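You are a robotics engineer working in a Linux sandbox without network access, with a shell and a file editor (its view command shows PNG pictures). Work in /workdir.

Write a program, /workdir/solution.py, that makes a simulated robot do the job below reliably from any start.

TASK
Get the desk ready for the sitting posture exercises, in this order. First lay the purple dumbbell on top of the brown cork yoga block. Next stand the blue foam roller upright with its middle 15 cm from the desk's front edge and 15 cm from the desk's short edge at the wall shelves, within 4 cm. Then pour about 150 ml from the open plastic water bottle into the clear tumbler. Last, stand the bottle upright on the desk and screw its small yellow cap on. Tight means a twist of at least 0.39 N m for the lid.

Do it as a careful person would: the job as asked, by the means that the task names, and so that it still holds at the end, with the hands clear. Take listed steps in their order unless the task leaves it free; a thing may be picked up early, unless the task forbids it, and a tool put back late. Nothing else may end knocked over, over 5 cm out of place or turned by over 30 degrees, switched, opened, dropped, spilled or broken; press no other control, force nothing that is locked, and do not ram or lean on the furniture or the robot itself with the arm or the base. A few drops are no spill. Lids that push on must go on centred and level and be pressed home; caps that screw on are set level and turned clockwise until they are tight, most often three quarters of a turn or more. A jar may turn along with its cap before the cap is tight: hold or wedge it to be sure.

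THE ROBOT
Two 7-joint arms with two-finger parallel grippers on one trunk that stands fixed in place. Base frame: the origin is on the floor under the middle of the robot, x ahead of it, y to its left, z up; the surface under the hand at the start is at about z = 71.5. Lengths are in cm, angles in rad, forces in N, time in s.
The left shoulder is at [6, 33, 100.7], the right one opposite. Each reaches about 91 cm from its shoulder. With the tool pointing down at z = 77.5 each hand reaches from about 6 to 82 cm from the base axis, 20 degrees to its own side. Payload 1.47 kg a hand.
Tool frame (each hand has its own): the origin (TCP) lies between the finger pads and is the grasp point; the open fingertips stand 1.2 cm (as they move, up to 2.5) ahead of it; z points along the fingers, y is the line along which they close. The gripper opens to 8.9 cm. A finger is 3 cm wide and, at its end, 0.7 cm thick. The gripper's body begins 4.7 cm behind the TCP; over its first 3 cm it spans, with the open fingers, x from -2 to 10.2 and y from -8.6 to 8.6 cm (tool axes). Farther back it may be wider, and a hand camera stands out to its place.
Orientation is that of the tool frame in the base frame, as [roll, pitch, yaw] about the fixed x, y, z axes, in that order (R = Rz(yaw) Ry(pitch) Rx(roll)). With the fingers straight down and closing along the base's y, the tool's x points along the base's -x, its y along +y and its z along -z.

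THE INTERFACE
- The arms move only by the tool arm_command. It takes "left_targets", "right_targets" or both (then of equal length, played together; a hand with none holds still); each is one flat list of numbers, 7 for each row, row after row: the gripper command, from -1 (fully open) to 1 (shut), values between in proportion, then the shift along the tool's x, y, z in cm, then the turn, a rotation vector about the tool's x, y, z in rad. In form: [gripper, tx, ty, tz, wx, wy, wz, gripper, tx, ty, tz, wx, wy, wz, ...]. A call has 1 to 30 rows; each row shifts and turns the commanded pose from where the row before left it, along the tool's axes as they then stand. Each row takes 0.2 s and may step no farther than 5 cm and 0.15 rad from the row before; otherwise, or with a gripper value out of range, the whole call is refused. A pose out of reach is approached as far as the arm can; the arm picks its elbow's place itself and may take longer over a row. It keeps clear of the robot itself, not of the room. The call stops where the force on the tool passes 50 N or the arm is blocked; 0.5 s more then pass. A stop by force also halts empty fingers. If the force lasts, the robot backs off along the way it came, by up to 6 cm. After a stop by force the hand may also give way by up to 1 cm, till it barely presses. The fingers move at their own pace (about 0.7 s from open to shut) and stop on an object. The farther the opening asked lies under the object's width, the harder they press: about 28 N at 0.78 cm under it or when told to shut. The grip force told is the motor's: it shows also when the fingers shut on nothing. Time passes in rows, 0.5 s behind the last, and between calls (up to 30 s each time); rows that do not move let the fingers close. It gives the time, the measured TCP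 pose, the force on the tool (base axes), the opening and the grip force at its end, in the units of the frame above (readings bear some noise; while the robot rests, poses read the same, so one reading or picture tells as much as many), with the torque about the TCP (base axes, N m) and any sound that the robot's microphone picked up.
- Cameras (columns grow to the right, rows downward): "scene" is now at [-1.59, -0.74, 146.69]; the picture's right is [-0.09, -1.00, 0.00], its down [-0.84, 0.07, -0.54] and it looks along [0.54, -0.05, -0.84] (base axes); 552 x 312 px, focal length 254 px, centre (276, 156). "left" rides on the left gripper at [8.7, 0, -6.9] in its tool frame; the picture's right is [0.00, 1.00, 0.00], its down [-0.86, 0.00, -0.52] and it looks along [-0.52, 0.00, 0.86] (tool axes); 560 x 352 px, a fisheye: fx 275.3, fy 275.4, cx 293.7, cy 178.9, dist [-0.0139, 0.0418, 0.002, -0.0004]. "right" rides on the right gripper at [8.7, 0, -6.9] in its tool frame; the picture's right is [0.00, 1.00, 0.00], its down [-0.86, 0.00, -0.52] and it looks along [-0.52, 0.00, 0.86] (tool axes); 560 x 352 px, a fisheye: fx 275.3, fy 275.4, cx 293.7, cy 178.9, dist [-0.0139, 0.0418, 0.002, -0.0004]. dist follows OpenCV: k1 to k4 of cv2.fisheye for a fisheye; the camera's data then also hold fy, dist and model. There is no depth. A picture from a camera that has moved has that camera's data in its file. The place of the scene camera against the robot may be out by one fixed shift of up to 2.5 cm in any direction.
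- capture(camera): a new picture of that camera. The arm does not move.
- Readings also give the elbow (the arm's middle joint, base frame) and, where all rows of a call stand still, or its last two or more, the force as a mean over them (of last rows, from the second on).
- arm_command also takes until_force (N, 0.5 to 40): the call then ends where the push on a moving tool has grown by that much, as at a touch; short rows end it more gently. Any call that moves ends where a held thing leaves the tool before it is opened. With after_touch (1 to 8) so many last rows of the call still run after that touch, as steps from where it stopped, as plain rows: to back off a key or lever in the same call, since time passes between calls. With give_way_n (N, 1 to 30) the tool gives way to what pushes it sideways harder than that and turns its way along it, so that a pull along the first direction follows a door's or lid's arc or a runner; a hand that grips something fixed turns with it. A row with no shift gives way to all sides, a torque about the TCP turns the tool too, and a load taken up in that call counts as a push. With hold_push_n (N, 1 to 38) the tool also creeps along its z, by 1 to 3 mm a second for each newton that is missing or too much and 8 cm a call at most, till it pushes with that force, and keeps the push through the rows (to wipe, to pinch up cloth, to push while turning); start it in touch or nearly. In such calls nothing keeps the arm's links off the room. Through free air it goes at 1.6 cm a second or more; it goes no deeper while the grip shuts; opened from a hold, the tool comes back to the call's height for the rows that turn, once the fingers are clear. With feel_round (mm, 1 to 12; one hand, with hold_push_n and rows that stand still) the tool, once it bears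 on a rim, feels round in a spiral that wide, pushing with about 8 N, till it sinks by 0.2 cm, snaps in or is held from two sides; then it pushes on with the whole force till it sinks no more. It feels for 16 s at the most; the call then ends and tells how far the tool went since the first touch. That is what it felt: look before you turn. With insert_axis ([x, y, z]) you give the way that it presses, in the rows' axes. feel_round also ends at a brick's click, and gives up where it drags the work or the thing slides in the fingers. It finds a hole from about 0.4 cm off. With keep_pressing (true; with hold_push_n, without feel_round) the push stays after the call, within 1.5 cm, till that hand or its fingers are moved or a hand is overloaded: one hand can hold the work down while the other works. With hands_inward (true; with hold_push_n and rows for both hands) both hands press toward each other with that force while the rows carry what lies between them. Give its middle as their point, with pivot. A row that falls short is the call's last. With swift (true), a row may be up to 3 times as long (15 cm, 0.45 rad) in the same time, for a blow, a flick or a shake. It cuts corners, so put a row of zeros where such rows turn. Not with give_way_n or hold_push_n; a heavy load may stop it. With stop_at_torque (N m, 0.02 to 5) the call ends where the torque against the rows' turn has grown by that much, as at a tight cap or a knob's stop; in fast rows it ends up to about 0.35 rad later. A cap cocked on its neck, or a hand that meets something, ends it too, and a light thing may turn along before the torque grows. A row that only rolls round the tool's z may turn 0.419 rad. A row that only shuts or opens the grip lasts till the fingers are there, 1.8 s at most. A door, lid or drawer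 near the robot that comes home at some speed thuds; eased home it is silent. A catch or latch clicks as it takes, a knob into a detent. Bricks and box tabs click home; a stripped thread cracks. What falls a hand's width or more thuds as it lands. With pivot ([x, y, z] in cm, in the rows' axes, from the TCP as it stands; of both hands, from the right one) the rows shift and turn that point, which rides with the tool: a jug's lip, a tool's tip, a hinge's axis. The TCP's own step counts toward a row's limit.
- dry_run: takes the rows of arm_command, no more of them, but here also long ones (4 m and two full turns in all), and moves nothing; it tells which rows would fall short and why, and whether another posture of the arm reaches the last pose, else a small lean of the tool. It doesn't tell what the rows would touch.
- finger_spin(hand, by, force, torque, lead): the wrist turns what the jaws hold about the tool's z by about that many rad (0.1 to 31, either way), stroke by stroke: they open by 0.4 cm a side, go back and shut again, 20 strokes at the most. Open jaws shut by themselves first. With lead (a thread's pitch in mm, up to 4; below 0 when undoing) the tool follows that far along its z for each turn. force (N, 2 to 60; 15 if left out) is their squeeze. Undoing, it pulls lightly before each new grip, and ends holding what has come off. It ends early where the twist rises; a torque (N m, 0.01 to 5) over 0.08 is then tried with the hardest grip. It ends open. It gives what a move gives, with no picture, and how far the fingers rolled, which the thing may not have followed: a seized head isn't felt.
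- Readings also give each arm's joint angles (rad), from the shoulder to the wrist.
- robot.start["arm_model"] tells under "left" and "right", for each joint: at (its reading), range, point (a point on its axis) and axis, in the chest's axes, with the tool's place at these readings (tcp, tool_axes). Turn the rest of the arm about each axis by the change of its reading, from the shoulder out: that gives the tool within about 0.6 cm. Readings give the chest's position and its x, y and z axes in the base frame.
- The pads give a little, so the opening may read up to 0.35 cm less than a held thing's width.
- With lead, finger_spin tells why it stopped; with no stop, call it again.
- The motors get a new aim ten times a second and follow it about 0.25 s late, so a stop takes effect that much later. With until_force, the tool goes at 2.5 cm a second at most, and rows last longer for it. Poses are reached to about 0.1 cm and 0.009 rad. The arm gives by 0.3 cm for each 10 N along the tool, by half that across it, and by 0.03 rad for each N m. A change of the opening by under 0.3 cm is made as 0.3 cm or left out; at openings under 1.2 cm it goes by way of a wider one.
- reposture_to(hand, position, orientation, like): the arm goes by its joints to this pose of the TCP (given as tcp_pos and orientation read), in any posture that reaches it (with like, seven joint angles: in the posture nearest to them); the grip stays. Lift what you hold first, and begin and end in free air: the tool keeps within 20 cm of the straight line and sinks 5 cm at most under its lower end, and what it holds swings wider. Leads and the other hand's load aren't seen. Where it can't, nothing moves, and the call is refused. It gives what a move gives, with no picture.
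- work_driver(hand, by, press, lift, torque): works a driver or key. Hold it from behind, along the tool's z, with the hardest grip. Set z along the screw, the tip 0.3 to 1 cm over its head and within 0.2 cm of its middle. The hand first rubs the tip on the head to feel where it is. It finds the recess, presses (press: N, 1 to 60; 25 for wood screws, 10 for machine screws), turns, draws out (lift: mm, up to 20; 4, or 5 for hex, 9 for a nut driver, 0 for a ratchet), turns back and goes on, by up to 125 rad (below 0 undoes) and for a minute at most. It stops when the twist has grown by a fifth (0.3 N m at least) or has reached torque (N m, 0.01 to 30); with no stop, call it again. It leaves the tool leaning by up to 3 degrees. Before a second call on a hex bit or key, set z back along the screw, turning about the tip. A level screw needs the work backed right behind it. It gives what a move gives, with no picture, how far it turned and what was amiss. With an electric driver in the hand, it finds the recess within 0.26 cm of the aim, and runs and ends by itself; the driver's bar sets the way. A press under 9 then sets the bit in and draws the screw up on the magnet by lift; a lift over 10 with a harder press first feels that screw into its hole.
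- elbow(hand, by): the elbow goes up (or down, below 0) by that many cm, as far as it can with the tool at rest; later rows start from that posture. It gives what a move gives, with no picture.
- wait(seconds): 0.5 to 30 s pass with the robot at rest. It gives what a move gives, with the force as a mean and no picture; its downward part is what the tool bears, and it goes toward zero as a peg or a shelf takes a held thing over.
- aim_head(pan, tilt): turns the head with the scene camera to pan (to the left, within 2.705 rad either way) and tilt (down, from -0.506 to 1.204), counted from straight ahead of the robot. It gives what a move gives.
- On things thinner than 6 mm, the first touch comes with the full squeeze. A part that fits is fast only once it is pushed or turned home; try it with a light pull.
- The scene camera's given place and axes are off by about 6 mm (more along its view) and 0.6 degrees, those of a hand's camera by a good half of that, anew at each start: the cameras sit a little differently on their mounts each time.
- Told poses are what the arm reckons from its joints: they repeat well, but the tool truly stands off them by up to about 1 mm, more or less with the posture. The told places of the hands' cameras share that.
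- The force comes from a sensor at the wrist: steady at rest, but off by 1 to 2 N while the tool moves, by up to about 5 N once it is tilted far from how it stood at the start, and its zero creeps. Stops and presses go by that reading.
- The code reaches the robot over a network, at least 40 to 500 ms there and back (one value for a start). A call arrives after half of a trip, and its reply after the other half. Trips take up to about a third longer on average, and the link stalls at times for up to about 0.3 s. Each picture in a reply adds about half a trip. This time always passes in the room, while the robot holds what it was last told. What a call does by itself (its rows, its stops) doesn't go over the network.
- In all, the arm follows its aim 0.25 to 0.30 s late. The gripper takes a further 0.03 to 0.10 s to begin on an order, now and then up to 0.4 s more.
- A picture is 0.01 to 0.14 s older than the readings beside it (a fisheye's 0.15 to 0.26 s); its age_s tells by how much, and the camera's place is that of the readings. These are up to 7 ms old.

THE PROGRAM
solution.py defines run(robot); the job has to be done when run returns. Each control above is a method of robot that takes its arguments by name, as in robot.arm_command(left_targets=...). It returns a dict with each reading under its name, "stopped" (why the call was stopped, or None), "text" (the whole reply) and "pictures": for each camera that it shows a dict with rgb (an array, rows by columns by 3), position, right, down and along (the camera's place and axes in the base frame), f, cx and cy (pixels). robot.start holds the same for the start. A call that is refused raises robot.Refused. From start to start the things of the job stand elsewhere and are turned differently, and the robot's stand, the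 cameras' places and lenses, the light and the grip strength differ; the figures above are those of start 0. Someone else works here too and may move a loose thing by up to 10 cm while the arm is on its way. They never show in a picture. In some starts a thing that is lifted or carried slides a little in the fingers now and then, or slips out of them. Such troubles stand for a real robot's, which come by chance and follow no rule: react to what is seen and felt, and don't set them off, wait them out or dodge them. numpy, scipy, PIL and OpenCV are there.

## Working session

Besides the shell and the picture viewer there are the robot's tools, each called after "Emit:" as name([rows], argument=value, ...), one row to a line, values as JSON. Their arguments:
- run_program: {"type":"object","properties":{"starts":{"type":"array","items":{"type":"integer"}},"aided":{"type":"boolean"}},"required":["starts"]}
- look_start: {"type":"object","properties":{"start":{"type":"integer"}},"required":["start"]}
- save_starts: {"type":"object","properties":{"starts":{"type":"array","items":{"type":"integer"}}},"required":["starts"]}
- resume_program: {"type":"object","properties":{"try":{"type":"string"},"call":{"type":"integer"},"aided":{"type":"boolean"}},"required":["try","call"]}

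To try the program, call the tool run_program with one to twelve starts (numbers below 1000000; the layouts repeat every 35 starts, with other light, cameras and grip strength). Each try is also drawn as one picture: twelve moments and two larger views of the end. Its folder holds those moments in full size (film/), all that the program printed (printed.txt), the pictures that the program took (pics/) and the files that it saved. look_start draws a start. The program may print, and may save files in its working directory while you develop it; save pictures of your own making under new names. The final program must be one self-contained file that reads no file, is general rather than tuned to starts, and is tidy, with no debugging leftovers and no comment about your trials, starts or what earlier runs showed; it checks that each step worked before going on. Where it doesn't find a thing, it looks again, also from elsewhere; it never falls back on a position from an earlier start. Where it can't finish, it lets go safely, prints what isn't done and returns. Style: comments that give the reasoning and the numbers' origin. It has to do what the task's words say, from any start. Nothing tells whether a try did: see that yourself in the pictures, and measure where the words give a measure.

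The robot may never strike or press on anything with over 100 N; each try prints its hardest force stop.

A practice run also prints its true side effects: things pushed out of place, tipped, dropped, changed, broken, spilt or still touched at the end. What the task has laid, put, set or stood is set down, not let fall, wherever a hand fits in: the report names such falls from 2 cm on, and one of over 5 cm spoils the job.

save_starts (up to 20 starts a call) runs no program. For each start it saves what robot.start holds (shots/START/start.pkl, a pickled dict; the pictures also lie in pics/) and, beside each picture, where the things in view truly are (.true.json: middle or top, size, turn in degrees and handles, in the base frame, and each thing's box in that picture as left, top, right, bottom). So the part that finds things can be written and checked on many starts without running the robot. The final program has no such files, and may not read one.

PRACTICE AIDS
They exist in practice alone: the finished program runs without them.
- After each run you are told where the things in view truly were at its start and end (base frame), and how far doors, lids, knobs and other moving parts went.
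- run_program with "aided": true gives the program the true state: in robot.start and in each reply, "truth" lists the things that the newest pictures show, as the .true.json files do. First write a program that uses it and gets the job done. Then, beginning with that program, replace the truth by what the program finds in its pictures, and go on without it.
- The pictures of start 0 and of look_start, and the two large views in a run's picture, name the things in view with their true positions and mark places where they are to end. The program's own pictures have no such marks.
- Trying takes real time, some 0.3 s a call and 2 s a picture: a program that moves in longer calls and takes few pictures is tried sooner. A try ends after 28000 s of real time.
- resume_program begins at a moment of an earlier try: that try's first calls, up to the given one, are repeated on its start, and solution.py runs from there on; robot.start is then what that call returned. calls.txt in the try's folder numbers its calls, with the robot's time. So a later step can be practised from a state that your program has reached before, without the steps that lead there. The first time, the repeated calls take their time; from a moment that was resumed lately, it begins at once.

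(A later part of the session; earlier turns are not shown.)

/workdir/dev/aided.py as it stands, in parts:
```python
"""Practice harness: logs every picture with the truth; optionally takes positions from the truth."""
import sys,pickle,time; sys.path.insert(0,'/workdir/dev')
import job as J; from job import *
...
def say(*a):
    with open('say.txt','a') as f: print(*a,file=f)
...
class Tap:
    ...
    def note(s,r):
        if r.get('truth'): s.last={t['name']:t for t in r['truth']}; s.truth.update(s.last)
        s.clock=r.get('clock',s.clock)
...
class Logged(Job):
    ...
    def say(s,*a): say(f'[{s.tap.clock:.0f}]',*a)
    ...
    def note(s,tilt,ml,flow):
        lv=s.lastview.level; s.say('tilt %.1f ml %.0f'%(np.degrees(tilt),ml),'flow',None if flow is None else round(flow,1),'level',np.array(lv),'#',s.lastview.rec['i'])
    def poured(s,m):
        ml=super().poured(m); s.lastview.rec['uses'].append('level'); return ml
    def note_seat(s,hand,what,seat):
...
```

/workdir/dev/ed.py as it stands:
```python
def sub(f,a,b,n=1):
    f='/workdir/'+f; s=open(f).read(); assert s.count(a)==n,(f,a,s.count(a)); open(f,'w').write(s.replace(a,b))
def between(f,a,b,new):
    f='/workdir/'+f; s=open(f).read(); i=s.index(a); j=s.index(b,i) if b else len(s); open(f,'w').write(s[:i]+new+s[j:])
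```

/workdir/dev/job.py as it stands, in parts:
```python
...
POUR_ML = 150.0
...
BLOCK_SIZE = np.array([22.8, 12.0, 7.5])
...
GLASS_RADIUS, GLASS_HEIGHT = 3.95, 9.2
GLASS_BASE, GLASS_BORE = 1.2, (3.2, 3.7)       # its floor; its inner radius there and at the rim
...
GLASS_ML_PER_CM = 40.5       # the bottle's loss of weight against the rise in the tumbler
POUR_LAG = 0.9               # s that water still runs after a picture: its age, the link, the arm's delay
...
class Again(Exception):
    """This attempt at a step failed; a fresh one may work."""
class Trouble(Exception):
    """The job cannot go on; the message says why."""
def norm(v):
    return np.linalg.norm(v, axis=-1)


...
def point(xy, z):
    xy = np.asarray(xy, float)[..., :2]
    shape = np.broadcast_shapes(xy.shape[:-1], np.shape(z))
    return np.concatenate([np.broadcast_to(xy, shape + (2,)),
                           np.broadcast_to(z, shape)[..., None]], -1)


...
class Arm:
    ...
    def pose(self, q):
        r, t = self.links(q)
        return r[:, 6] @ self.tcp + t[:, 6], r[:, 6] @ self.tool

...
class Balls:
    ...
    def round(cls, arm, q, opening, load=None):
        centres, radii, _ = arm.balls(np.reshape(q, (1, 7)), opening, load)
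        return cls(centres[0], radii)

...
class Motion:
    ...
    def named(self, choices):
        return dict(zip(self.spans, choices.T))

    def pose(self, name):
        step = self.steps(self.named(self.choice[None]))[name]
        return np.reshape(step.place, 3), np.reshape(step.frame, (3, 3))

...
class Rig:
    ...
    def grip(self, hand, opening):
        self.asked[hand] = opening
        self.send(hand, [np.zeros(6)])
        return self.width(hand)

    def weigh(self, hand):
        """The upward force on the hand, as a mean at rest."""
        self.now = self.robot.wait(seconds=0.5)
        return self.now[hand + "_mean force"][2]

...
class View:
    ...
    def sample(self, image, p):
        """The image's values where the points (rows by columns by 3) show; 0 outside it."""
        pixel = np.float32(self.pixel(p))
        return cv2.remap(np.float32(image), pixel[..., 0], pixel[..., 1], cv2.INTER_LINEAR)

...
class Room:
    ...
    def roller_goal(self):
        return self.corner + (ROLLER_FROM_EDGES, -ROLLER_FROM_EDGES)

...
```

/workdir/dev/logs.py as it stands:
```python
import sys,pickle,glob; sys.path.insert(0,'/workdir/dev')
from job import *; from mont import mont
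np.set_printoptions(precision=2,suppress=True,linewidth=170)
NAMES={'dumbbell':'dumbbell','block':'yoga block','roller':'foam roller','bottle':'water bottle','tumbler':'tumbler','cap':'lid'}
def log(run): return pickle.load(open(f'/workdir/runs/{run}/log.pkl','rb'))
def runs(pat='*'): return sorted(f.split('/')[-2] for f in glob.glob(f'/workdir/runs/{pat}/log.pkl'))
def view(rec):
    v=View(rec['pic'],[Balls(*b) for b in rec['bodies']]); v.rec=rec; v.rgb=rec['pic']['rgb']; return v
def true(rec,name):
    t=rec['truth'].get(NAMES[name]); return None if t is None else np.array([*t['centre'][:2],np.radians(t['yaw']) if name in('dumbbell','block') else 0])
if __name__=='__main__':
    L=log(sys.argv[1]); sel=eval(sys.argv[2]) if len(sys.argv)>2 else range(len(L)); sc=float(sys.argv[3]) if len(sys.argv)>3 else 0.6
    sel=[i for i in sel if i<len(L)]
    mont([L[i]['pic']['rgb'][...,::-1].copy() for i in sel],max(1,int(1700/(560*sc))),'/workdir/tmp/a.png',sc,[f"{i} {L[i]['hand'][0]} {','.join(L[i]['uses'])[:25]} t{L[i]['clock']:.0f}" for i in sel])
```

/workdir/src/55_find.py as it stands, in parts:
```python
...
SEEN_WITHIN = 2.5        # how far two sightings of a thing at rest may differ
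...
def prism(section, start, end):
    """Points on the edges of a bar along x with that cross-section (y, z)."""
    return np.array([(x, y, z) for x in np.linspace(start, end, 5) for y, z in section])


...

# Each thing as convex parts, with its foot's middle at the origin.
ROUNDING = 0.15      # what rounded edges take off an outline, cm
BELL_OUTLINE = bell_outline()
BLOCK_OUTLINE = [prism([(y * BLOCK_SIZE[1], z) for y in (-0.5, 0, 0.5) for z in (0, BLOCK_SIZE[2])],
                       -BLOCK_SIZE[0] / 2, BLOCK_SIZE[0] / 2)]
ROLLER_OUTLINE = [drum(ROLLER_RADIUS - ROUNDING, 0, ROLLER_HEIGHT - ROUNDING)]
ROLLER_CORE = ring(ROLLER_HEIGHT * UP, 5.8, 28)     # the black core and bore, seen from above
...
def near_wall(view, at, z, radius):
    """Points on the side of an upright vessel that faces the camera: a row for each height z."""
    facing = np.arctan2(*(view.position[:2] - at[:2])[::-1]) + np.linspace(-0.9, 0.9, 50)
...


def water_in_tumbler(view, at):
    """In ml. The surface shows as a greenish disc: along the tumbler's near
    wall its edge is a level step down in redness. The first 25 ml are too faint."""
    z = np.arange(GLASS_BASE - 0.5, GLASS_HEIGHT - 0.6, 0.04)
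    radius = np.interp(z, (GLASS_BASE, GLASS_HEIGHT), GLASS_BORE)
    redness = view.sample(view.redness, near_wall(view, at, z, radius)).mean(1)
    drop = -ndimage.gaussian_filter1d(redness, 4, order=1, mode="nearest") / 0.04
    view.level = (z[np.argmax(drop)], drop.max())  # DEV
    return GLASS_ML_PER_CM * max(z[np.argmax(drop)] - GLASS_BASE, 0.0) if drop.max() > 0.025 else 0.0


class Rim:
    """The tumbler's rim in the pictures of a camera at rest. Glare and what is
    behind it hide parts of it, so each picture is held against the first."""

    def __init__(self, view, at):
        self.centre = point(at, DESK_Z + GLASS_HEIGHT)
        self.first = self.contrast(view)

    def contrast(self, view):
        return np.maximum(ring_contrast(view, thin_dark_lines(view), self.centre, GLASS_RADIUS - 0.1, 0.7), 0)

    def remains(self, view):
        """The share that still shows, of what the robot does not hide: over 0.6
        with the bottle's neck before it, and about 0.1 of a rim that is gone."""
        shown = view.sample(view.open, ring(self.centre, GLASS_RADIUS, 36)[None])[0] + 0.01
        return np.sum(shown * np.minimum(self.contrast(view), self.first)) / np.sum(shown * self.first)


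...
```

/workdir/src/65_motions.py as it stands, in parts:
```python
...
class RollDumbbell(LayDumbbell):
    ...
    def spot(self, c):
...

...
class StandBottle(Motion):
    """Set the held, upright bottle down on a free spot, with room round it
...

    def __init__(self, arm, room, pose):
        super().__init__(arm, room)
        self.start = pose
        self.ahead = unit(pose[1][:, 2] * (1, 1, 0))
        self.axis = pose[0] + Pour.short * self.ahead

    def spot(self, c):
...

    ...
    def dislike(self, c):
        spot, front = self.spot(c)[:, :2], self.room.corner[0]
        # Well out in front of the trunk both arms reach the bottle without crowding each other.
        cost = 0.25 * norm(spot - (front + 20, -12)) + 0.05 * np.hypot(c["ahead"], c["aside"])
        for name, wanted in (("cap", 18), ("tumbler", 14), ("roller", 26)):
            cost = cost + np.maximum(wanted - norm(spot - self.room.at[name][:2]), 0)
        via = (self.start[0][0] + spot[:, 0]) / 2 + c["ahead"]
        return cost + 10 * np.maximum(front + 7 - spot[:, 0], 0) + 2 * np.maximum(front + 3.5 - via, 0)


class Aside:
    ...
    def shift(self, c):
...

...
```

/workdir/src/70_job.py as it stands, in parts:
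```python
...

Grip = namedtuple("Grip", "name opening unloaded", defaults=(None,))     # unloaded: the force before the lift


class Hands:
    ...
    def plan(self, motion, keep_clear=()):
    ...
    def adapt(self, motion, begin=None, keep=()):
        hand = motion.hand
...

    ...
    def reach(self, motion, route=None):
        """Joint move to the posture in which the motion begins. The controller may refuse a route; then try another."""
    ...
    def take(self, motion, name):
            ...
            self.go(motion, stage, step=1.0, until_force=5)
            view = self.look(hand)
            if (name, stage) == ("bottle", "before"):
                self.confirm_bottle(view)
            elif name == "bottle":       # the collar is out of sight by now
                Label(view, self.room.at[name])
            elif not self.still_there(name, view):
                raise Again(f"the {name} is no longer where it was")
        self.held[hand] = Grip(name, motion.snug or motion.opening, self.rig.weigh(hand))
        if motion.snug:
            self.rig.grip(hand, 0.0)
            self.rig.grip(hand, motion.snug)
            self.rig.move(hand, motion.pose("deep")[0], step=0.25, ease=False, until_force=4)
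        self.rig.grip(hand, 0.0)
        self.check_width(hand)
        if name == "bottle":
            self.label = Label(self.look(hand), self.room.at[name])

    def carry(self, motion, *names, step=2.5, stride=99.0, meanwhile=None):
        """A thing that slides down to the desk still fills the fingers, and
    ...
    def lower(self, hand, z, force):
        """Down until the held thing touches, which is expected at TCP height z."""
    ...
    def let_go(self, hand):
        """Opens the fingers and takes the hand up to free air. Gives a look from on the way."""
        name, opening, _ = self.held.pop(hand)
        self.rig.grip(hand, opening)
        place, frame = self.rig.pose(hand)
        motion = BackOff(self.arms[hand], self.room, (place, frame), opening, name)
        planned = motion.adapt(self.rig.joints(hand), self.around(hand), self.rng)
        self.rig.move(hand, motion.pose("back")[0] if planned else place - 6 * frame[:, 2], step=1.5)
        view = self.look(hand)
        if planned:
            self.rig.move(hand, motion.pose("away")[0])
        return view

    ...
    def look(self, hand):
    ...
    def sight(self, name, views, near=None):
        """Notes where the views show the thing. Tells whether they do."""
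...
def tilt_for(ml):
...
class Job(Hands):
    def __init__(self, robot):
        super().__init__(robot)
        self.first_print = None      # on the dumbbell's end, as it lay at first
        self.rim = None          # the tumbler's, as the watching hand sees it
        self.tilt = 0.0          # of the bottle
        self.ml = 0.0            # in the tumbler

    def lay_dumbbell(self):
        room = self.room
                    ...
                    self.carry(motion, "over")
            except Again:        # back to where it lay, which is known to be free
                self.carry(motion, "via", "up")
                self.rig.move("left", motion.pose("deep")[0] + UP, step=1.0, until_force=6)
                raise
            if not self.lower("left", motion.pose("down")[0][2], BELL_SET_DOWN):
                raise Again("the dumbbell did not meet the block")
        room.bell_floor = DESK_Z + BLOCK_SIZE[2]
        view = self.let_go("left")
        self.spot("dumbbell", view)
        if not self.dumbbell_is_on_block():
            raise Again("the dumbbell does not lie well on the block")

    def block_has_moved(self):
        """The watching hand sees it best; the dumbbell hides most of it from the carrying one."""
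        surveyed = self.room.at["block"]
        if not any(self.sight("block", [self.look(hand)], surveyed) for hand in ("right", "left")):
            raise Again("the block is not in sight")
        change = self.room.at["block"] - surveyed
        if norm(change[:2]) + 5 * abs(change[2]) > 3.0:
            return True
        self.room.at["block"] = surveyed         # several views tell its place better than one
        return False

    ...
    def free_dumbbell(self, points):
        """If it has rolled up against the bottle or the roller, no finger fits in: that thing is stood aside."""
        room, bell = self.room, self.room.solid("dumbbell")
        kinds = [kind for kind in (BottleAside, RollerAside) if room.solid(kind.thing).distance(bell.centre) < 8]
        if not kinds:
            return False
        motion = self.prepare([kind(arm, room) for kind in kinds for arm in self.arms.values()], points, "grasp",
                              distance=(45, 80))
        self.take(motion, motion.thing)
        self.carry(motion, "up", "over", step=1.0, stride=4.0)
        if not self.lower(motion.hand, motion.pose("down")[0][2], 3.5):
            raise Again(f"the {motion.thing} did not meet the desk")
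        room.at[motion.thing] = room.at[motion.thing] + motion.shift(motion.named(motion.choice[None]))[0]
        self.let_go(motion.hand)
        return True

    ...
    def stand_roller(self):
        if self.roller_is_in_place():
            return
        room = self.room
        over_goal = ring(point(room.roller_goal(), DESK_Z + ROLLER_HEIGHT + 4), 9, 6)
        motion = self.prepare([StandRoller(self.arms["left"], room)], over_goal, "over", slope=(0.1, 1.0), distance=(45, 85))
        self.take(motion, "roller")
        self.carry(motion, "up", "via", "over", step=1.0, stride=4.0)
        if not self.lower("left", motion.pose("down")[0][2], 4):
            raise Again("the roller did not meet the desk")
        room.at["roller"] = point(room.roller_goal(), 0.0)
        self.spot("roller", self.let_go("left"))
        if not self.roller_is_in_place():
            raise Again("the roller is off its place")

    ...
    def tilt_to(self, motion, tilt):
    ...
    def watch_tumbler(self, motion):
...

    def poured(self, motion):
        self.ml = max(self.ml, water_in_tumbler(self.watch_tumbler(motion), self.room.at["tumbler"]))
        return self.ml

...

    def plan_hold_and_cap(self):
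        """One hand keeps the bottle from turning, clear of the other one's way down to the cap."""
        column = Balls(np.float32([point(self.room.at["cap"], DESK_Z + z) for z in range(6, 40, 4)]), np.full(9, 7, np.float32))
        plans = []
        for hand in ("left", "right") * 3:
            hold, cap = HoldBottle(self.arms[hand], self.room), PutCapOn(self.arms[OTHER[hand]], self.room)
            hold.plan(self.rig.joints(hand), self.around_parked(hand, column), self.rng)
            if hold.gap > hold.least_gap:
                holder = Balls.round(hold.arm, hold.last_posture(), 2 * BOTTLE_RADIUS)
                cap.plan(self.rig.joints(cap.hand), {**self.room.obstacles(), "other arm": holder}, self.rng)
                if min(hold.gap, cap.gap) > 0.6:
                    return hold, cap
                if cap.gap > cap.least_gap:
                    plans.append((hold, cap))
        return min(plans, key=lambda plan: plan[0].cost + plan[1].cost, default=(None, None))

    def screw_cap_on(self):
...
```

```bash
cd /workdir; cat > tmp/e.py <<'E'
import sys; sys.path.insert(0,'/workdir/dev')
from ed import *
F='src/55_find.py'
between(F,'BLOCK_OUTLINE = ','ROLLER_OUTLINE = ','''BLOCK_OUTLINE = [block_outline()]
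''')
sub(F,'''# Each thing as convex parts,''','''def block_outline():
    x, y, z = BLOCK_SIZE / 2 - 0.4       # its edges are well rounded
    return prism([(i * y, BLOCK_SIZE[2] / 2 + k * z) for i in (-1, 0, 1) for k in (-1, 1)], -x, x)


# Each thing as convex parts,''')
between(F,'def water_in_tumbler','class Rim:','''class Water:
    """Its surface shows as a greenish, darker disc. Along the tumbler's near
    wall the disc's edge is a level step, which stands out best against a
    picture of the same camera from before the pouring."""

    cell, blur = 0.04, 0.24      # cm

    def __init__(self, view, at, ml):
        self.z = np.arange(GLASS_BASE - 0.9, GLASS_HEIGHT - 0.6, self.cell)
        self.wall = near_wall(view, at, self.z, np.interp(self.z, (GLASS_BASE, GLASS_HEIGHT), GLASS_BORE))
        self.first, self.first_ml = self.tint(view), ml

    def tint(self, view):
        return view.sample(view.redness + 0.1 * np.log(view.light), self.wall).mean(1)

    def ml(self, view):
        """The step is 0.017 to 0.06 high, grain up to 0.01. The first 10 ml make none."""
        slope = ndimage.gaussian_filter1d(self.tint(view) - self.first, self.blur / self.cell, order=1, mode="nearest")
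        step = -slope / self.cell * self.blur * np.sqrt(2 * np.pi) * (GLASS_BASE + 0.2 < self.z) * (self.z < 7.5)
        view.level = (self.z[np.argmax(step)], 10 * step.max())  # DEV
        return GLASS_ML_PER_CM * (self.z[np.argmax(step)] - GLASS_BASE) if step.max() > 0.012 else self.first_ml


''')
F='src/65_motions.py'
sub(F,'''    def __init__(self, arm, room, pose):
        super().__init__(arm, room)
        self.start = pose
''','''    def __init__(self, arm, room, pose, cramped):
        super().__init__(arm, room)
        self.start, self.cramped = pose, cramped
''')
sub(F,'''        via = (self.start[0][0] + spot[:, 0]) / 2 + c["ahead"]
''','''        for other in self.cramped:
            cost = cost + np.maximum(12 - norm(spot - other[:2]), 0)
        via = (self.start[0][0] + spot[:, 0]) / 2 + c["ahead"]
''')
F='src/70_job.py'
sub(F,'''Grip = namedtuple("Grip", "name opening unloaded", defaults=(None,))     # unloaded: the force before the lift
''','''# unloaded: the force before the lift. middle: of the thing, in tool axes.
Grip = namedtuple("Grip", "name opening unloaded middle", defaults=(None, None))
''')
sub(F,'''        self.held[hand] = Grip(name, motion.snug or motion.opening, self.rig.weigh(hand))
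''','''        place, frame = self.rig.pose(hand)
        self.held[hand] = Grip(name, motion.snug or motion.opening, self.rig.weigh(hand),
                               (point(self.room.at[name], place[2]) - place) @ frame)
''')
sub(F,'''        name, opening, _ = self.held.pop(hand)
        self.rig.grip(hand, opening)
        place, frame = self.rig.pose(hand)
''','''        name, opening, _, middle = self.held.pop(hand)
        self.rig.grip(hand, opening)
        place, frame = self.rig.pose(hand)
        if middle is not None and name in self.room.at:
            self.room.at[name] = point(place + frame @ middle, self.room.at[name][2])
''')
sub(F,'''        room.at[motion.thing] = room.at[motion.thing] + motion.shift(motion.named(motion.choice[None]))[0]
''','')
sub(F,'''        room.at["roller"] = point(room.roller_goal(), 0.0)
''','')
sub(F,'''        view = self.let_go("left")
        self.spot("dumbbell", view)
''','''        view = self.let_go("left")
        self.sight("block", [view, self.look("right")], room.at["block"])
        self.spot("dumbbell", view)
''')
sub(F,'''        if norm(change[:2]) + 5 * abs(change[2]) > 3.0:''','''        if norm(change[:2]) + 5 * abs(change[2]) > SEEN_WITHIN:''')
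between(F,'    def poured(self','    def plan_hold_and_cap','''    def poured(self, motion, water, pictures=1):
        self.ml = np.median([water.ml(self.watch_tumbler(motion)) for _ in range(pictures)])
        return self.ml

    def meter(self, motion, fill):
        """Tilts a little further whenever the water runs too slowly, and back
        once what has run and what is still to come make the amount."""
        water = Water(self.watch_tumbler(motion), self.room.at["tumbler"], self.ml)
        # The weight tells the fill to 30 ml, so this tilt is short of the first drop.
        tilt, ml, has_run = tilt_for(fill + 45), self.ml, False
        for _ in range(4):
            for _ in range(45):
                clock = self.rig.now["clock"]
                self.tilt_to(motion, tilt)
                before, ml = ml, self.poured(motion, water)
                flow = (ml - before) / (self.rig.now["clock"] - clock)
                self.note(tilt, ml, flow)  # DEV
                # Water runs about 0.07 rad later than its level reaches the lip. Never pour blind.
                has_run |= ml > before
                if not has_run and tilt > tilt_for(fill - 100) + 0.1:
                    raise Trouble("no water shows in the tumbler")
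                if ml + POUR_LAG * flow > POUR_ML - 3:
                    break
                if flow < np.interp(POUR_ML - ml, (10, 60), (4, 16)):
                    tilt = min(tilt + np.interp(POUR_ML - ml, (10, 60), (0.008, 0.02)), motion.steepest)
            self.tilt_to(motion, tilt - 0.25)
            self.rig.weigh(motion.hand)
            ml = self.poured(motion, water, 3)
            self.note(tilt, ml, None)  # DEV
            if ml > POUR_ML - 10:
                return
            tilt -= 0.02
        raise Trouble(f"only {ml:.0f} ml came out of the bottle")

    def stand_bottle(self, hand):
        """On a spot at which the cap's screwing on can be planned, if one is within reach."""
        for _ in range(4):
            motion = StandBottle(self.arms[hand], self.room, self.rig.pose(hand), self.cramped)
            self.adapt(motion)
            self.room.at["bottle"] = point(motion.spot(motion.named(motion.choice[None]))[0], 0.0)
            if self.plan_hold_and_cap()[0]:
                break
        self.carry(motion, "via", "over", step=2.0, stride=6.0)
        if not self.lower(hand, motion.pose("down")[0][2], 3.5):
            raise Again("the bottle did not meet the desk")
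        self.let_go(hand)

''')
sub(F,'''        return min(plans, key=lambda plan: plan[0].cost + plan[1].cost, default=(None, None))
''','''        self.cramped.append(self.room.at["bottle"])
        return min(plans, key=lambda plan: plan[0].cost + plan[1].cost, default=(None, None))
''')
sub(F,'''        self.ml = 0.0            # in the tumbler
''','''        self.ml = 0.0            # in the tumbler
        self.cramped = []        # spots for the bottle that leave the two hands little room
''')
sub('dev/aided.py','''    def poured(s,m):
        ml=super().poured(m)''','''    def plan_hold_and_cap(s):
        t=time.time(); h,c=super().plan_hold_and_cap(); s.say('plan cap at',s.room.at['bottle'][:2],h and (h.hand,round(h.gap,1),round(c.gap,1)),'%.0f s'%(time.time()-t)); return h,c
    def poured(s,m,*a):
        ml=super().poured(m,*a)''')
E
python3 tmp/e.py; python3 dev/build.py; cat dev/build.py; cd dev; cat > t26.py <<'E'
from logs import *
for run in runs('03[23]*'):
    L=log(run); R=[r for r in L if 'level' in r['uses']]
    if not R: continue
    w=Water(view(L[R[0]['i']-1]),R[0]['at']['tumbler'],0.0)
    print(run[4:],[int(w.ml(view(r))) for r in R])
E
python3 t26.py
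```

```text
import glob,sys
def build(skip=()):
    return '\n\n'.join(open(f).read() for f in sorted(glob.glob('/workdir/src/*.py')) if not any(k in f for k in skip))
if __name__=='__main__':
    open(sys.argv[1] if len(sys.argv)>1 else '/workdir/dev/job.py','w').write(build())
start20 [0, 0, 0, 0, 0, 0, 28, 47, 62, 76, 96, 117, 136, 143]
start21 [0, 0, 0, 0, 0, 0, 15, 39, 63, 75, 81, 102, 119, 132, 140, 140]
start22 [0, 0, 0, 0, 0, 0, 8, 25, 54, 76, 94, 104, 120, 135, 141, 148]
start23 [0, 0, 0, 0, 0, 0, 0, 0, 10, 36, 55, 70, 91, 115, 132, 140, 153, 157]
start24 [0, 0, 0, 0, 0, 0, 38, 59, 72, 73, 94, 115, 123, 127, 133, 148, 149]
start25 [0, 0, 0, 0, 0, 0, 0, 13, 36, 59, 75, 80, 89, 106, 123, 135, 138, 136, 141, 148]
start26 [0, 0, 0, 0, 0, 0, 0, 29, 47, 62, 80, 101, 120, 143, 149]
start27 [0, 0, 0, 0, 0, 0, 29, 54, 65, 78, 91, 110, 130, 136, 136, 143, 148]
start29 [0, 0, 0, 0, 0, 0, 0, 0, 0, 18, 44, 57, 75, 94, 120, 136, 149, 151]
start30 [0, 0, 0, 0, 0, 0, 0, 46, 63, 76, 86, 106, 123, 133, 141, 144]
start32 [0, 0, 0, 0, 0, 0, 36, 55, 65, 73, 91, 110, 122, 123, 133, 143, 144]
start1000 [0, 0, 0, 0, 0, 0, 0, 0, 15, 31, 52, 80, 89, 99, 119, 132, 141, 148]
start1003 [0, 0, 0, 0, 0, 33, 54, 81, 107, 136, 161, 172]
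start1005 [0, 0, 0, 0, 0, 0, 0, 0, 12, 33, 49, 63, 75, 93, 109, 130, 135, 133, 136, 140, 143, 151]
start1007 [0, 0, 0, 0, 0, 23, 44, 62, 81, 98, 107, 125, 144, 148]
start1011 [0, 0, 0, 0, 0, 0, 13, 42, 63, 78, 99, 119, 132, 141, 141, 141, 146, 154]
start1016 [0, 0, 0, 0, 0, 15, 38, 60, 86, 110, 120, 130, 136, 143, 149]
start1022 [0, 0, 0, 0, 0, 0, 8, 12, 36, 63, 73, 85, 106, 123, 135, 143, 144]
start1024 [0, 0, 0, 0, 0, 0, 0, 0, 8, 15, 41, 68, 88, 106, 123, 140, 143]
start1031 [0, 0, 0, 0, 0, 21, 44, 62, 78, 99, 119, 141, 146]
start28 [0, 0, 0, 0, 0, 0, 0, 12, 38, 63, 75, 86, 114, 127, 138, 138, 136, 140, 141, 144, 149]
start30 [0, 0, 0, 0, 0, 0, 23, 47, 65, 78, 88, 96, 110, 123, 138, 141]
start33 [0, 0, 0, 0, 0, 0, 0, 8, 31, 57, 72, 83, 98, 115, 133, 144]
```

Emit:
run_program(starts=[1022,1003,1023,1029,1049,1101,1102,1103,1104,1105,1106,1107], aided=true)

```text
start 1022: the program ran to its end; ended at 365 s after 220 calls; force stops 0; side effects: none; picture: runs/034_start1022/film.png
truly, at the start (base frame, cm): dumbbell middle [42.0, 3.0, 74.1], turned 0.0 degrees; yoga block middle [74.3, 33.2, 75.2], turned 168.0 degrees; foam roller middle [49.2, 15.0, 86.5], turned 172.0 degrees; desk top [71.5, -30.0, 71.5], turned -90.0 degrees; water bottle middle [42.7, -12.0, 82.1], turned -85.0 degrees; tumbler middle [45.9, -25.4, 76.1], turned 154.0 degrees; start key middle [60.7, -19.5, 75.1], slid to -0.0 (shut 0.0, open 0.2); lid middle [34.0, -5.0, 72.1], turned -90.0 degrees; timer dial middle [62.4, -11.6, 75.9], turned to 0.0 degrees (shut 0.0, open 270.0); stretch timer middle [62.0, -15.0, 73.3], turned -90.0 degrees
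truly, at the end (base frame, cm): dumbbell middle [74.3, 35.5, 81.6], turned -8.0 degrees; yoga block middle [74.3, 33.2, 75.2], turned 168.0 degrees; foam roller middle [43.6, 30.2, 86.5], turned 172.0 degrees; desk top [71.5, -30.0, 71.5], turned -90.0 degrees; water bottle middle [52.0, -12.5, 82.1], turned -41.0 degrees; tumbler middle [45.9, -25.4, 76.1], turned 154.0 degrees; lid middle [52.0, -12.5, 92.5], turned -4.0 degrees; timer dial middle [62.4, -11.6, 75.9], turned to 0.0 degrees (shut 0.0, open 270.0); start key middle [60.7, -19.5, 75.1], slid to -0.0 (shut 0.0, open 0.2); stretch timer middle [62.0, -15.0, 73.3], turned -90.0 degrees; massage ball middle [66.0, 4.0, 75.2], turned -90.0 degrees; massage ball middle [66.0, 12.0, 75.2], turned -90.0 degrees; ball tray middle [66.0, 8.0, 73.0], turned -90.0 degrees; hourglass middle [73.5, -25.5, 77.7], turned -90.0 degrees; resistance tube grip middle [74.8, 14.6, 72.8], turned -90.0 degrees
truly, parts that move: start key slides from 0 (shut) to 2 (open) mm: -0 at the start, -0 to -0 on the way, -0 at the end; timer dial turns from 0 (shut) to 270 (open) degrees: 0 at the start, 0 to 0 on the way, 0 at the end; spray bottle trigger turns from 0 (shut) to 20 (open) degrees: -0 at the start, -0 to -0 on the way, -0 at the end; left pedal turns from 0 (shut) to 360 (open) degrees: -0 at the start, -0 to -0 on the way, -0 at the end
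screw 4.032 True the twist at the wrist rose to the torque asked for
The job is done.

start 1003: the program ran to its end; ended at 345 s after 205 calls; force stops 0; side effects: none; picture: runs/034_start1003/film.png
truly, at the start (base frame, cm): dumbbell middle [32.0, -2.0, 74.1], turned 0.0 degrees; yoga block middle [60.3, 30.1, 75.2], turned 129.0 degrees; foam roller middle [29.6, 14.1, 86.5], turned -65.0 degrees; desk top [61.5, -35.0, 71.5], turned -90.0 degrees; water bottle middle [41.2, -21.2, 82.1], turned 31.0 degrees; tumbler middle [25.8, -23.3, 76.1], turned -25.0 degrees; hourglass middle [63.5, -30.5, 77.7], turned -90.0 degrees; start key middle [50.7, -24.5, 75.1], slid to -0.0 (shut 0.0, open 0.2); timer dial middle [52.5, -16.5, 75.9], turned to 0.0 degrees (shut 0.0, open 270.0); stretch timer middle [52.0, -20.0, 73.3], turned -90.0 degrees; face cloth middle [61.1, -52.1, 71.8], its own corners [[45.6, -36.3, 71.8], [45.3, -66.5, 71.8], [75.7, -67.3, 71.8], [75.9, -37.1, 71.8]], 100% lying open; spray bottle trigger middle [95.0, -35.3, 94.0], turned to -0.0 degrees (shut 0.0, open 20.0); massage ball middle [56.0, 7.0, 75.2], turned -90.0 degrees; massage ball middle [56.0, -1.0, 75.2], turned -90.0 degrees
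truly, at the end (base frame, cm): yoga block middle [60.3, 30.1, 75.2], turned 129.0 degrees; foam roller middle [34.5, 25.3, 86.5], turned -52.0 degrees; desk top [61.5, -35.0, 71.5], turned -90.0 degrees; water bottle middle [41.7, -14.2, 82.1], turned 28.0 degrees; tumbler middle [25.8, -23.3, 76.1], turned -25.0 degrees; lid middle [41.7, -14.2, 92.5], turned 3.0 degrees; timer dial middle [52.5, -16.5, 75.9], turned to 0.0 degrees (shut 0.0, open 270.0); start key middle [50.7, -24.5, 75.1], slid to -0.0 (shut 0.0, open 0.2); stretch timer middle [52.0, -20.0, 73.3], turned -90.0 degrees; massage ball middle [56.0, -1.0, 75.2], turned -90.0 degrees; massage ball middle [56.0, 7.0, 75.2], turned -90.0 degrees; ball tray middle [56.0, 3.0, 73.0], turned -90.0 degrees; hourglass middle [63.5, -30.5, 77.7], turned -90.0 degrees; resistance tube grip middle [64.8, 9.6, 72.8], turned -90.0 degrees; resistance tube middle [73.8, -4.3, 72.1]
truly, parts that move: start key slides from 0 (shut) to 2 (open) mm: -0 at the start, -0 to -0 on the way, -0 at the end; timer dial turns from 0 (shut) to 270 (open) degrees: 0 at the start, 0 to 0 on the way, 0 at the end; spray bottle trigger turns from 0 (shut) to 20 (open) degrees: -0 at the start, -0 to -0 on the way, -0 at the end
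screw 4.59 True the twist at the wrist rose to the torque asked for
The job is done.

start 1023: the simulator could not run this start; take another

start 1029: the simulator could not run this start; take another

start 1049: the simulator could not run this start; take another

start 1101: the program ran to its end; ended at 420 s after 257 calls; force stops 0; side effects: none; picture: runs/034_start1101/film.png
truly, at the start (base frame, cm): dumbbell middle [54.0, 3.2, 74.1], turned 99.0 degrees; yoga block middle [82.4, 33.0, 75.2], turned 179.0 degrees; foam roller middle [38.3, 18.0, 86.5], turned 28.0 degrees; desk top [71.5, -35.0, 71.5], turned -90.0 degrees; water bottle middle [33.7, -24.5, 82.1], turned -98.0 degrees; tumbler middle [45.5, -30.4, 76.1], turned -169.0 degrees; start key middle [60.7, -24.5, 75.1], slid to -0.0 (shut 0.0, open 0.2); lid middle [34.0, -10.0, 72.1], turned -90.0 degrees; timer dial middle [62.5, -16.5, 75.9], turned to 0.0 degrees (shut 0.0, open 270.0); stretch timer middle [62.0, -20.0, 73.3], turned -90.0 degrees; hourglass middle [73.5, -30.5, 77.7], turned -90.0 degrees; massage ball middle [66.0, 7.0, 75.2], turned -90.0 degrees; massage ball middle [66.0, -1.0, 75.2], turned -90.0 degrees; ball tray middle [66.0, 3.0, 73.0], turned -90.0 degrees
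truly, at the end (base frame, cm): dumbbell middle [81.8, 32.9, 81.6], turned 0.0 degrees; yoga block middle [82.4, 33.0, 75.2], turned 179.0 degrees; foam roller middle [43.2, 26.1, 86.5], turned 28.0 degrees; desk top [71.5, -35.0, 71.5], turned -90.0 degrees; water bottle middle [51.4, -18.6, 82.1], turned -82.0 degrees; tumbler middle [45.5, -30.4, 76.1], turned -169.0 degrees; lid middle [51.4, -18.6, 92.5], turned -8.0 degrees; timer dial middle [62.5, -16.5, 75.9], turned to 0.0 degrees (shut 0.0, open 270.0); start key middle [60.7, -24.5, 75.1], slid to -0.0 (shut 0.0, open 0.2); stretch timer middle [62.0, -20.0, 73.3], turned -90.0 degrees; massage ball middle [66.0, -1.0, 75.2], turned -90.0 degrees; massage ball middle [66.0, 7.0, 75.2], turned -90.0 degrees; ball tray middle [66.0, 3.0, 73.0], turned -90.0 degrees; hourglass middle [73.5, -30.5, 77.7], turned -90.0 degrees; resistance tube grip middle [74.8, 9.6, 72.8], turned -90.0 degrees; resistance tube middle [83.8, -4.3, 72.1]
truly, parts that move: start key slides from 0 (shut) to 2 (open) mm: -0 at the start, -0 to -0 on the way, -0 at the end; timer dial turns from 0 (shut) to 270 (open) degrees: 0 at the start, 0 to 0 on the way, 0 at the end; spray bottle trigger turns from 0 (shut) to 20 (open) degrees: -0 at the start, -0 to -0 on the way, -0 at the end; left pedal turns from 0 (shut) to 360 (open) degrees: -0 at the start, -0 to -0 on the way, -0 at the end
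lay_dumbbell: stopped in row 5 (left hand): the force on the tool changed by as much as was asked; the commanded pose now lies on the row's line, as far along as the tool got; trying again
screw 4.241 True the twist at the wrist rose to the torque asked for
The job is done.

start 1102: the program ran to its end; ended at 305 s after 238 calls; force stops 0; side effects: none; picture: runs/034_start1102/film.png
truly, at the start (base frame, cm): dumbbell middle [40.2, -11.7, 74.1], turned 0.0 degrees; yoga block middle [64.7, 31.5, 75.2], turned -175.0 degrees; foam roller middle [42.7, 38.7, 86.5], turned -93.0 degrees; desk top [66.5, -30.0, 71.5], turned -90.0 degrees; water bottle middle [46.9, 14.3, 82.1], turned 68.0 degrees; tumbler middle [34.0, -28.1, 76.1], turned 117.0 degrees; lid middle [29.0, -5.0, 72.1], turned -90.0 degrees; timer dial middle [57.4, -11.6, 75.9], turned to 0.0 degrees (shut 0.0, open 270.0); start key middle [55.7, -19.5, 75.1], slid to -0.0 (shut 0.0, open 0.2); stretch timer middle [57.0, -15.0, 73.3], turned -90.0 degrees; massage ball middle [61.0, 4.0, 75.2], turned -90.0 degrees; massage ball middle [61.0, 12.0, 75.2], turned -90.0 degrees; hourglass middle [68.5, -25.5, 77.7], turned -90.0 degrees
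truly, at the end (base frame, cm): dumbbell middle [64.4, 31.4, 81.6], turned -176.0 degrees; yoga block middle [64.7, 31.5, 75.2], turned -175.0 degrees; foam roller middle [38.5, 30.7, 86.5], turned -91.0 degrees; desk top [66.5, -30.0, 71.5], turned -90.0 degrees; water bottle middle [45.1, -13.5, 82.1], turned 30.0 degrees; tumbler middle [34.0, -28.1, 76.1], turned 117.0 degrees; lid middle [45.1, -13.5, 92.5], turned -42.0 degrees; timer dial middle [57.4, -11.6, 75.9], turned to 0.0 degrees (shut 0.0, open 270.0); massage ball middle [61.0, 4.0, 75.2], turned -90.0 degrees; stretch timer middle [57.0, -15.0, 73.3], turned -90.0 degrees; start key middle [55.7, -19.5, 75.1], slid to -0.0 (shut 0.0, open 0.2); massage ball middle [61.0, 12.0, 75.2], turned -90.0 degrees; ball tray middle [61.0, 8.0, 73.0], turned -90.0 degrees; hourglass middle [68.5, -25.5, 77.7], turned -90.0 degrees; resistance tube grip middle [69.8, 14.6, 72.8], turned -90.0 degrees; resistance tube middle [78.8, 0.7, 72.1]
truly, parts that move: timer dial turns from 0 (shut) to 270 (open) degrees: 0 at the start, 0 to 0 on the way, 0 at the end; start key slides from 0 (shut) to 2 (open) mm: -0 at the start, -0 to -0 on the way, -0 at the end; left pedal turns from 0 (shut) to 360 (open) degrees: -0 at the start, -0 to -0 on the way, -0 at the end
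screw 4.328 True the twist at the wrist rose to the torque asked for
The job is done.

start 1103: the program ran to its end; ended at 382 s after 248 calls; force stops 0; side effects: none; picture: runs/034_start1103/film.png
truly, at the start (base frame, cm): dumbbell middle [55.0, 1.0, 74.1], turned 93.0 degrees; yoga block middle [79.0, 28.6, 75.2], turned 28.0 degrees; foam roller middle [42.2, 12.7, 86.5], turned -9.0 degrees; desk top [71.5, -35.0, 71.5], turned -90.0 degrees; water bottle middle [41.4, -17.7, 82.1], turned 143.0 degrees; tumbler middle [42.3, -37.6, 76.1], turned 168.0 degrees; massage ball middle [66.0, 7.0, 75.2], turned -90.0 degrees; massage ball middle [66.0, -1.0, 75.2], turned -90.0 degrees; ball tray middle [66.0, 3.0, 73.0], turned -90.0 degrees; start key middle [60.7, -24.5, 75.1], slid to -0.0 (shut 0.0, open 0.2); lid middle [34.0, -10.0, 72.1], turned -90.0 degrees; timer dial middle [62.4, -16.6, 75.9], turned to 0.0 degrees (shut 0.0, open 270.0); resistance tube grip middle [74.8, 9.6, 72.8], turned -90.0 degrees; stretch timer middle [62.0, -20.0, 73.3], turned -90.0 degrees
truly, at the end (base frame, cm): dumbbell middle [78.7, 28.2, 81.6], turned 26.0 degrees; yoga block middle [79.0, 28.6, 75.2], turned 28.0 degrees; foam roller middle [43.6, 25.1, 86.5], turned -8.0 degrees; desk top [71.5, -35.0, 71.5], turned -90.0 degrees; water bottle middle [49.0, -19.7, 82.1], turned -148.0 degrees; tumbler middle [42.3, -37.6, 76.1], turned 168.0 degrees; lid middle [49.0, -19.7, 92.5], turned -14.0 degrees; timer dial middle [62.4, -16.6, 75.9], turned to 0.0 degrees (shut 0.0, open 270.0); start key middle [60.7, -24.5, 75.1], slid to -0.0 (shut 0.0, open 0.2); stretch timer middle [62.0, -20.0, 73.3], turned -90.0 degrees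; massage ball middle [66.0, -1.0, 75.2], turned -90.0 degrees; ball tray middle [66.0, 3.0, 73.0], turned -90.0 degrees; massage ball middle [66.0, 7.0, 75.2], turned -90.0 degrees; hourglass middle [73.5, -30.5, 77.7], turned -90.0 degrees
truly, parts that move: start key slides from 0 (shut) to 2 (open) mm: -0 at the start, -0 to -0 on the way, -0 at the end; timer dial turns from 0 (shut) to 270 (open) degrees: 0 at the start, 0 to 0 on the way, 0 at the end; left pedal turns from 0 (shut) to 360 (open) degrees: -0 at the start, -0 to -0 on the way, -0 at the end
pour: no route for the left arm; trying again
screw 3.927 True the twist at the wrist rose to the torque asked for
The job is done.

start 1104: the program ran to its end; ended at 337 s after 224 calls; force stops 0; side effects: none; picture: runs/034_start1104/film.png
truly, at the start (base frame, cm): dumbbell middle [32.0, -2.0, 74.1], turned 0.0 degrees; yoga block middle [72.4, 29.3, 75.2], turned -9.0 degrees; foam roller middle [36.1, 13.6, 86.5], turned 177.0 degrees; desk top [61.5, -35.0, 71.5], turned -90.0 degrees; water bottle middle [39.1, -12.0, 82.1], turned -40.0 degrees; tumbler middle [28.0, -32.7, 76.1], turned -171.0 degrees; start key middle [50.7, -24.5, 75.1], slid to -0.0 (shut 0.0, open 0.2); timer dial middle [52.4, -16.6, 75.9], turned to 0.0 degrees (shut 0.0, open 270.0); stretch timer middle [52.0, -20.0, 73.3], turned -90.0 degrees; hourglass middle [63.5, -30.5, 77.7], turned -90.0 degrees; lid middle [24.0, -10.0, 72.1], turned -90.0 degrees; massage ball middle [56.0, -1.0, 75.2], turned -90.0 degrees; massage ball middle [56.0, 7.0, 75.2], turned -90.0 degrees
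truly, at the end (base frame, cm): dumbbell middle [72.6, 28.4, 81.6], turned -8.0 degrees; yoga block middle [72.4, 29.3, 75.2], turned -9.0 degrees; foam roller middle [34.4, 24.9, 86.5], turned -174.0 degrees; desk top [61.5, -35.0, 71.5], turned -90.0 degrees; water bottle middle [42.6, -17.0, 82.1], turned -7.0 degrees; tumbler middle [28.0, -32.7, 76.1], turned -171.0 degrees; lid middle [42.6, -17.0, 92.5], turned 2.0 degrees; timer dial middle [52.4, -16.6, 75.9], turned to 0.0 degrees (shut 0.0, open 270.0); massage ball middle [56.0, -1.0, 75.2], turned -90.0 degrees; stretch timer middle [52.0, -20.0, 73.3], turned -90.0 degrees; start key middle [50.7, -24.5, 75.1], slid to -0.0 (shut 0.0, open 0.2); massage ball middle [56.0, 7.0, 75.2], turned -90.0 degrees; ball tray middle [56.0, 3.0, 73.0], turned -90.0 degrees; hourglass middle [63.5, -30.5, 77.7], turned -90.0 degrees; resistance tube grip middle [64.8, 9.6, 72.8], turned -90.0 degrees; resistance tube middle [73.8, -4.3, 72.1]
truly, parts that move: start key slides from 0 (shut) to 2 (open) mm: -0 at the start, -0 to -0 on the way, -0 at the end; timer dial turns from 0 (shut) to 270 (open) degrees: 0 at the start, 0 to 0 on the way, 0 at the end
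screw 4.259 True the twist at the wrist rose to the torque asked for
The job is done.

start 1105: the program ran to its end; ended at 306 s after 220 calls; force stops 0; side effects: none; picture: runs/034_start1105/film.png
truly, at the start (base frame, cm): dumbbell middle [37.0, -2.0, 74.1], turned 0.0 degrees; yoga block middle [56.2, 30.8, 75.2], turned -84.0 degrees; foam roller middle [39.3, 15.4, 86.5], turned -92.0 degrees; desk top [66.5, -35.0, 71.5], turned -90.0 degrees; water bottle middle [36.3, -17.3, 82.1], turned 1.0 degrees; tumbler middle [30.8, -27.0, 76.1], turned 74.0 degrees; start key middle [55.7, -24.5, 75.1], slid to -0.0 (shut 0.0, open 0.2); timer dial middle [57.4, -16.6, 75.9], turned to 0.0 degrees (shut 0.0, open 270.0); stretch timer middle [57.0, -20.0, 73.3], turned -90.0 degrees; lid middle [29.0, -10.0, 72.1], turned -90.0 degrees; hourglass middle [68.5, -30.5, 77.7], turned -90.0 degrees
truly, at the end (base frame, cm): dumbbell middle [56.3, 30.9, 81.6], turned 97.0 degrees; yoga block middle [56.2, 30.8, 75.2], turned -84.0 degrees; foam roller middle [39.1, 25.5, 86.5], turned -99.0 degrees; desk top [66.5, -35.0, 71.5], turned -90.0 degrees; water bottle middle [43.3, -18.9, 82.1], turned 50.0 degrees; tumbler middle [30.8, -27.0, 76.1], turned 74.0 degrees; lid middle [43.3, -18.9, 92.5], turned 18.0 degrees; timer dial middle [57.4, -16.6, 75.9], turned to 0.0 degrees (shut 0.0, open 270.0); start key middle [55.7, -24.5, 75.1], slid to -0.0 (shut 0.0, open 0.2); stretch timer middle [57.0, -20.0, 73.3], turned -90.0 degrees; massage ball middle [61.0, -1.0, 75.2], turned -90.0 degrees; massage ball middle [61.0, 7.0, 75.2], turned -90.0 degrees; hourglass middle [68.5, -30.5, 77.7], turned -90.0 degrees; ball tray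 middle [61.0, 3.0, 73.0], turned -90.0 degrees; resistance tube grip middle [69.8, 9.6, 72.8], turned -90.0 degrees; resistance tube middle [78.8, -4.3, 72.1]
truly, parts that move: start key slides from 0 (shut) to 2 (open) mm: -0 at the start, -0 to -0 on the way, -0 at the end; timer dial turns from 0 (shut) to 270 (open) degrees: 0 at the start, 0 to 0 on the way, 0 at the end
screw 3.84 True the twist at the wrist rose to the torque asked for
The job is done.

start 1106: the program ran to its end; ended at 327 s after 229 calls; force stops 0; side effects: none; picture: runs/034_start1106/film.png
truly, at the start (base frame, cm): dumbbell middle [42.0, 3.0, 74.1], turned 0.0 degrees; yoga block middle [85.1, 36.1, 75.2], turned 157.0 degrees; foam roller middle [40.1, 20.8, 86.5], turned -136.0 degrees; desk top [71.5, -30.0, 71.5], turned -90.0 degrees; water bottle middle [35.1, -20.4, 82.1], turned 35.0 degrees; tumbler middle [44.7, -36.5, 76.1], turned 30.0 degrees; start key middle [60.7, -19.5, 75.1], slid to -0.0 (shut 0.0, open 0.2); hourglass middle [73.5, -25.5, 77.7], turned -90.0 degrees; timer dial middle [62.5, -11.5, 75.9], turned to 0.0 degrees (shut 0.0, open 270.0); stretch timer middle [62.0, -15.0, 73.3], turned -90.0 degrees; lid middle [34.0, -5.0, 72.1], turned -90.0 degrees; face cloth middle [71.1, -47.1, 71.8], its own corners [[55.6, -31.3, 71.8], [55.3, -61.5, 71.8], [85.7, -62.3, 71.8], [85.9, -32.1, 71.8]], 100% lying open
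truly, at the end (base frame, cm): dumbbell middle [85.7, 35.5, 81.6], turned -28.0 degrees; yoga block middle [85.1, 36.1, 75.2], turned 157.0 degrees; foam roller middle [43.4, 29.6, 86.5], turned -129.0 degrees; desk top [71.5, -30.0, 71.5], turned -90.0 degrees; water bottle middle [49.2, -15.6, 82.1], turned 60.0 degrees; tumbler middle [44.7, -36.5, 76.1], turned 30.0 degrees; lid middle [49.2, -15.6, 92.5], turned -4.0 degrees; timer dial middle [62.5, -11.5, 75.9], turned to 0.0 degrees (shut 0.0, open 270.0); start key middle [60.7, -19.5, 75.1], slid to -0.0 (shut 0.0, open 0.2); stretch timer middle [62.0, -15.0, 73.3], turned -90.0 degrees; massage ball middle [66.0, 4.0, 75.2], turned -90.0 degrees; massage ball middle [66.0, 12.0, 75.2], turned -90.0 degrees; ball tray middle [66.0, 8.0, 73.0], turned -90.0 degrees; hourglass middle [73.5, -25.5, 77.7], turned -90.0 degrees; resistance tube grip middle [74.8, 14.6, 72.8], turned -90.0 degrees; resistance tube middle [83.8, 0.7, 72.1]
truly, parts that move: start key slides from 0 (shut) to 2 (open) mm: -0 at the start, -0 to -0 on the way, -0 at the end; timer dial turns from 0 (shut) to 270 (open) degrees: 0 at the start, 0 to 0 on the way, 0 at the end; left pedal turns from 0 (shut) to 360 (open) degrees: -0 at the start, -0 to -0 on the way, -0 at the end
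screw 3.892 True the twist at the wrist rose to the torque asked for
The job is done.

start 1107: the program ran to its end; ended at 299 s after 213 calls; force stops 0; side effects: none; picture: runs/034_start1107/film.png
truly, at the start (base frame, cm): dumbbell middle [34.6, 1.9, 74.1], turned 5.0 degrees; yoga block middle [67.9, 32.9, 75.2], turned -30.0 degrees; foam roller middle [39.0, 22.6, 86.5], turned -127.0 degrees; desk top [66.5, -30.0, 71.5], turned -90.0 degrees; water bottle middle [43.7, -11.2, 82.1], turned -171.0 degrees; tumbler middle [36.9, -27.7, 76.1], turned 162.0 degrees; hourglass middle [68.5, -25.5, 77.7], turned -90.0 degrees; start key middle [55.7, -19.5, 75.1], slid to -0.0 (shut 0.0, open 0.2); timer dial middle [57.5, -11.6, 75.9], turned to 0.0 degrees (shut 0.0, open 270.0); stretch timer middle [57.0, -15.0, 73.3], turned -90.0 degrees; face cloth middle [66.1, -47.1, 71.8], its own corners [[50.6, -31.3, 71.8], [50.3, -61.5, 71.8], [80.7, -62.3, 71.8], [80.9, -32.1, 71.8]], 100% lying open
truly, at the end (base frame, cm): dumbbell middle [67.6, 32.8, 81.6], turned 152.0 degrees; yoga block middle [67.9, 32.9, 75.2], turned -30.0 degrees; foam roller middle [38.9, 30.3, 86.5], turned -123.0 degrees; desk top [66.5, -30.0, 71.5], turned -90.0 degrees; water bottle middle [44.0, -13.8, 82.1], turned -124.0 degrees; tumbler middle [36.9, -27.7, 76.1], turned 162.0 degrees; lid middle [44.0, -13.8, 92.5], turned -28.0 degrees; timer dial middle [57.5, -11.6, 75.9], turned to 0.0 degrees (shut 0.0, open 270.0); start key middle [55.7, -19.5, 75.1], slid to -0.0 (shut 0.0, open 0.2); stretch timer middle [57.0, -15.0, 73.3], turned -90.0 degrees; massage ball middle [61.0, 4.0, 75.2], turned -90.0 degrees; massage ball middle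 [61.0, 12.0, 75.2], turned -90.0 degrees; ball tray middle [61.0, 8.0, 73.0], turned -90.0 degrees; hourglass middle [68.5, -25.5, 77.7], turned -90.0 degrees; resistance tube grip middle [69.8, 14.6, 72.8], turned -90.0 degrees; resistance tube middle [78.8, 0.7, 72.1]
truly, parts that move: start key slides from 0 (shut) to 2 (open) mm: -0 at the start, -0 to -0 on the way, -0 at the end; timer dial turns from 0 (shut) to 270 (open) degrees: 0 at the start, 0 to 0 on the way, 0 at the end; left pedal turns from 0 (shut) to 360 (open) degrees: -0 at the start, -0 to -0 on the way, -0 at the end
screw 4.485 True the twist at the wrist rose to the torque asked for
The job is done.
```

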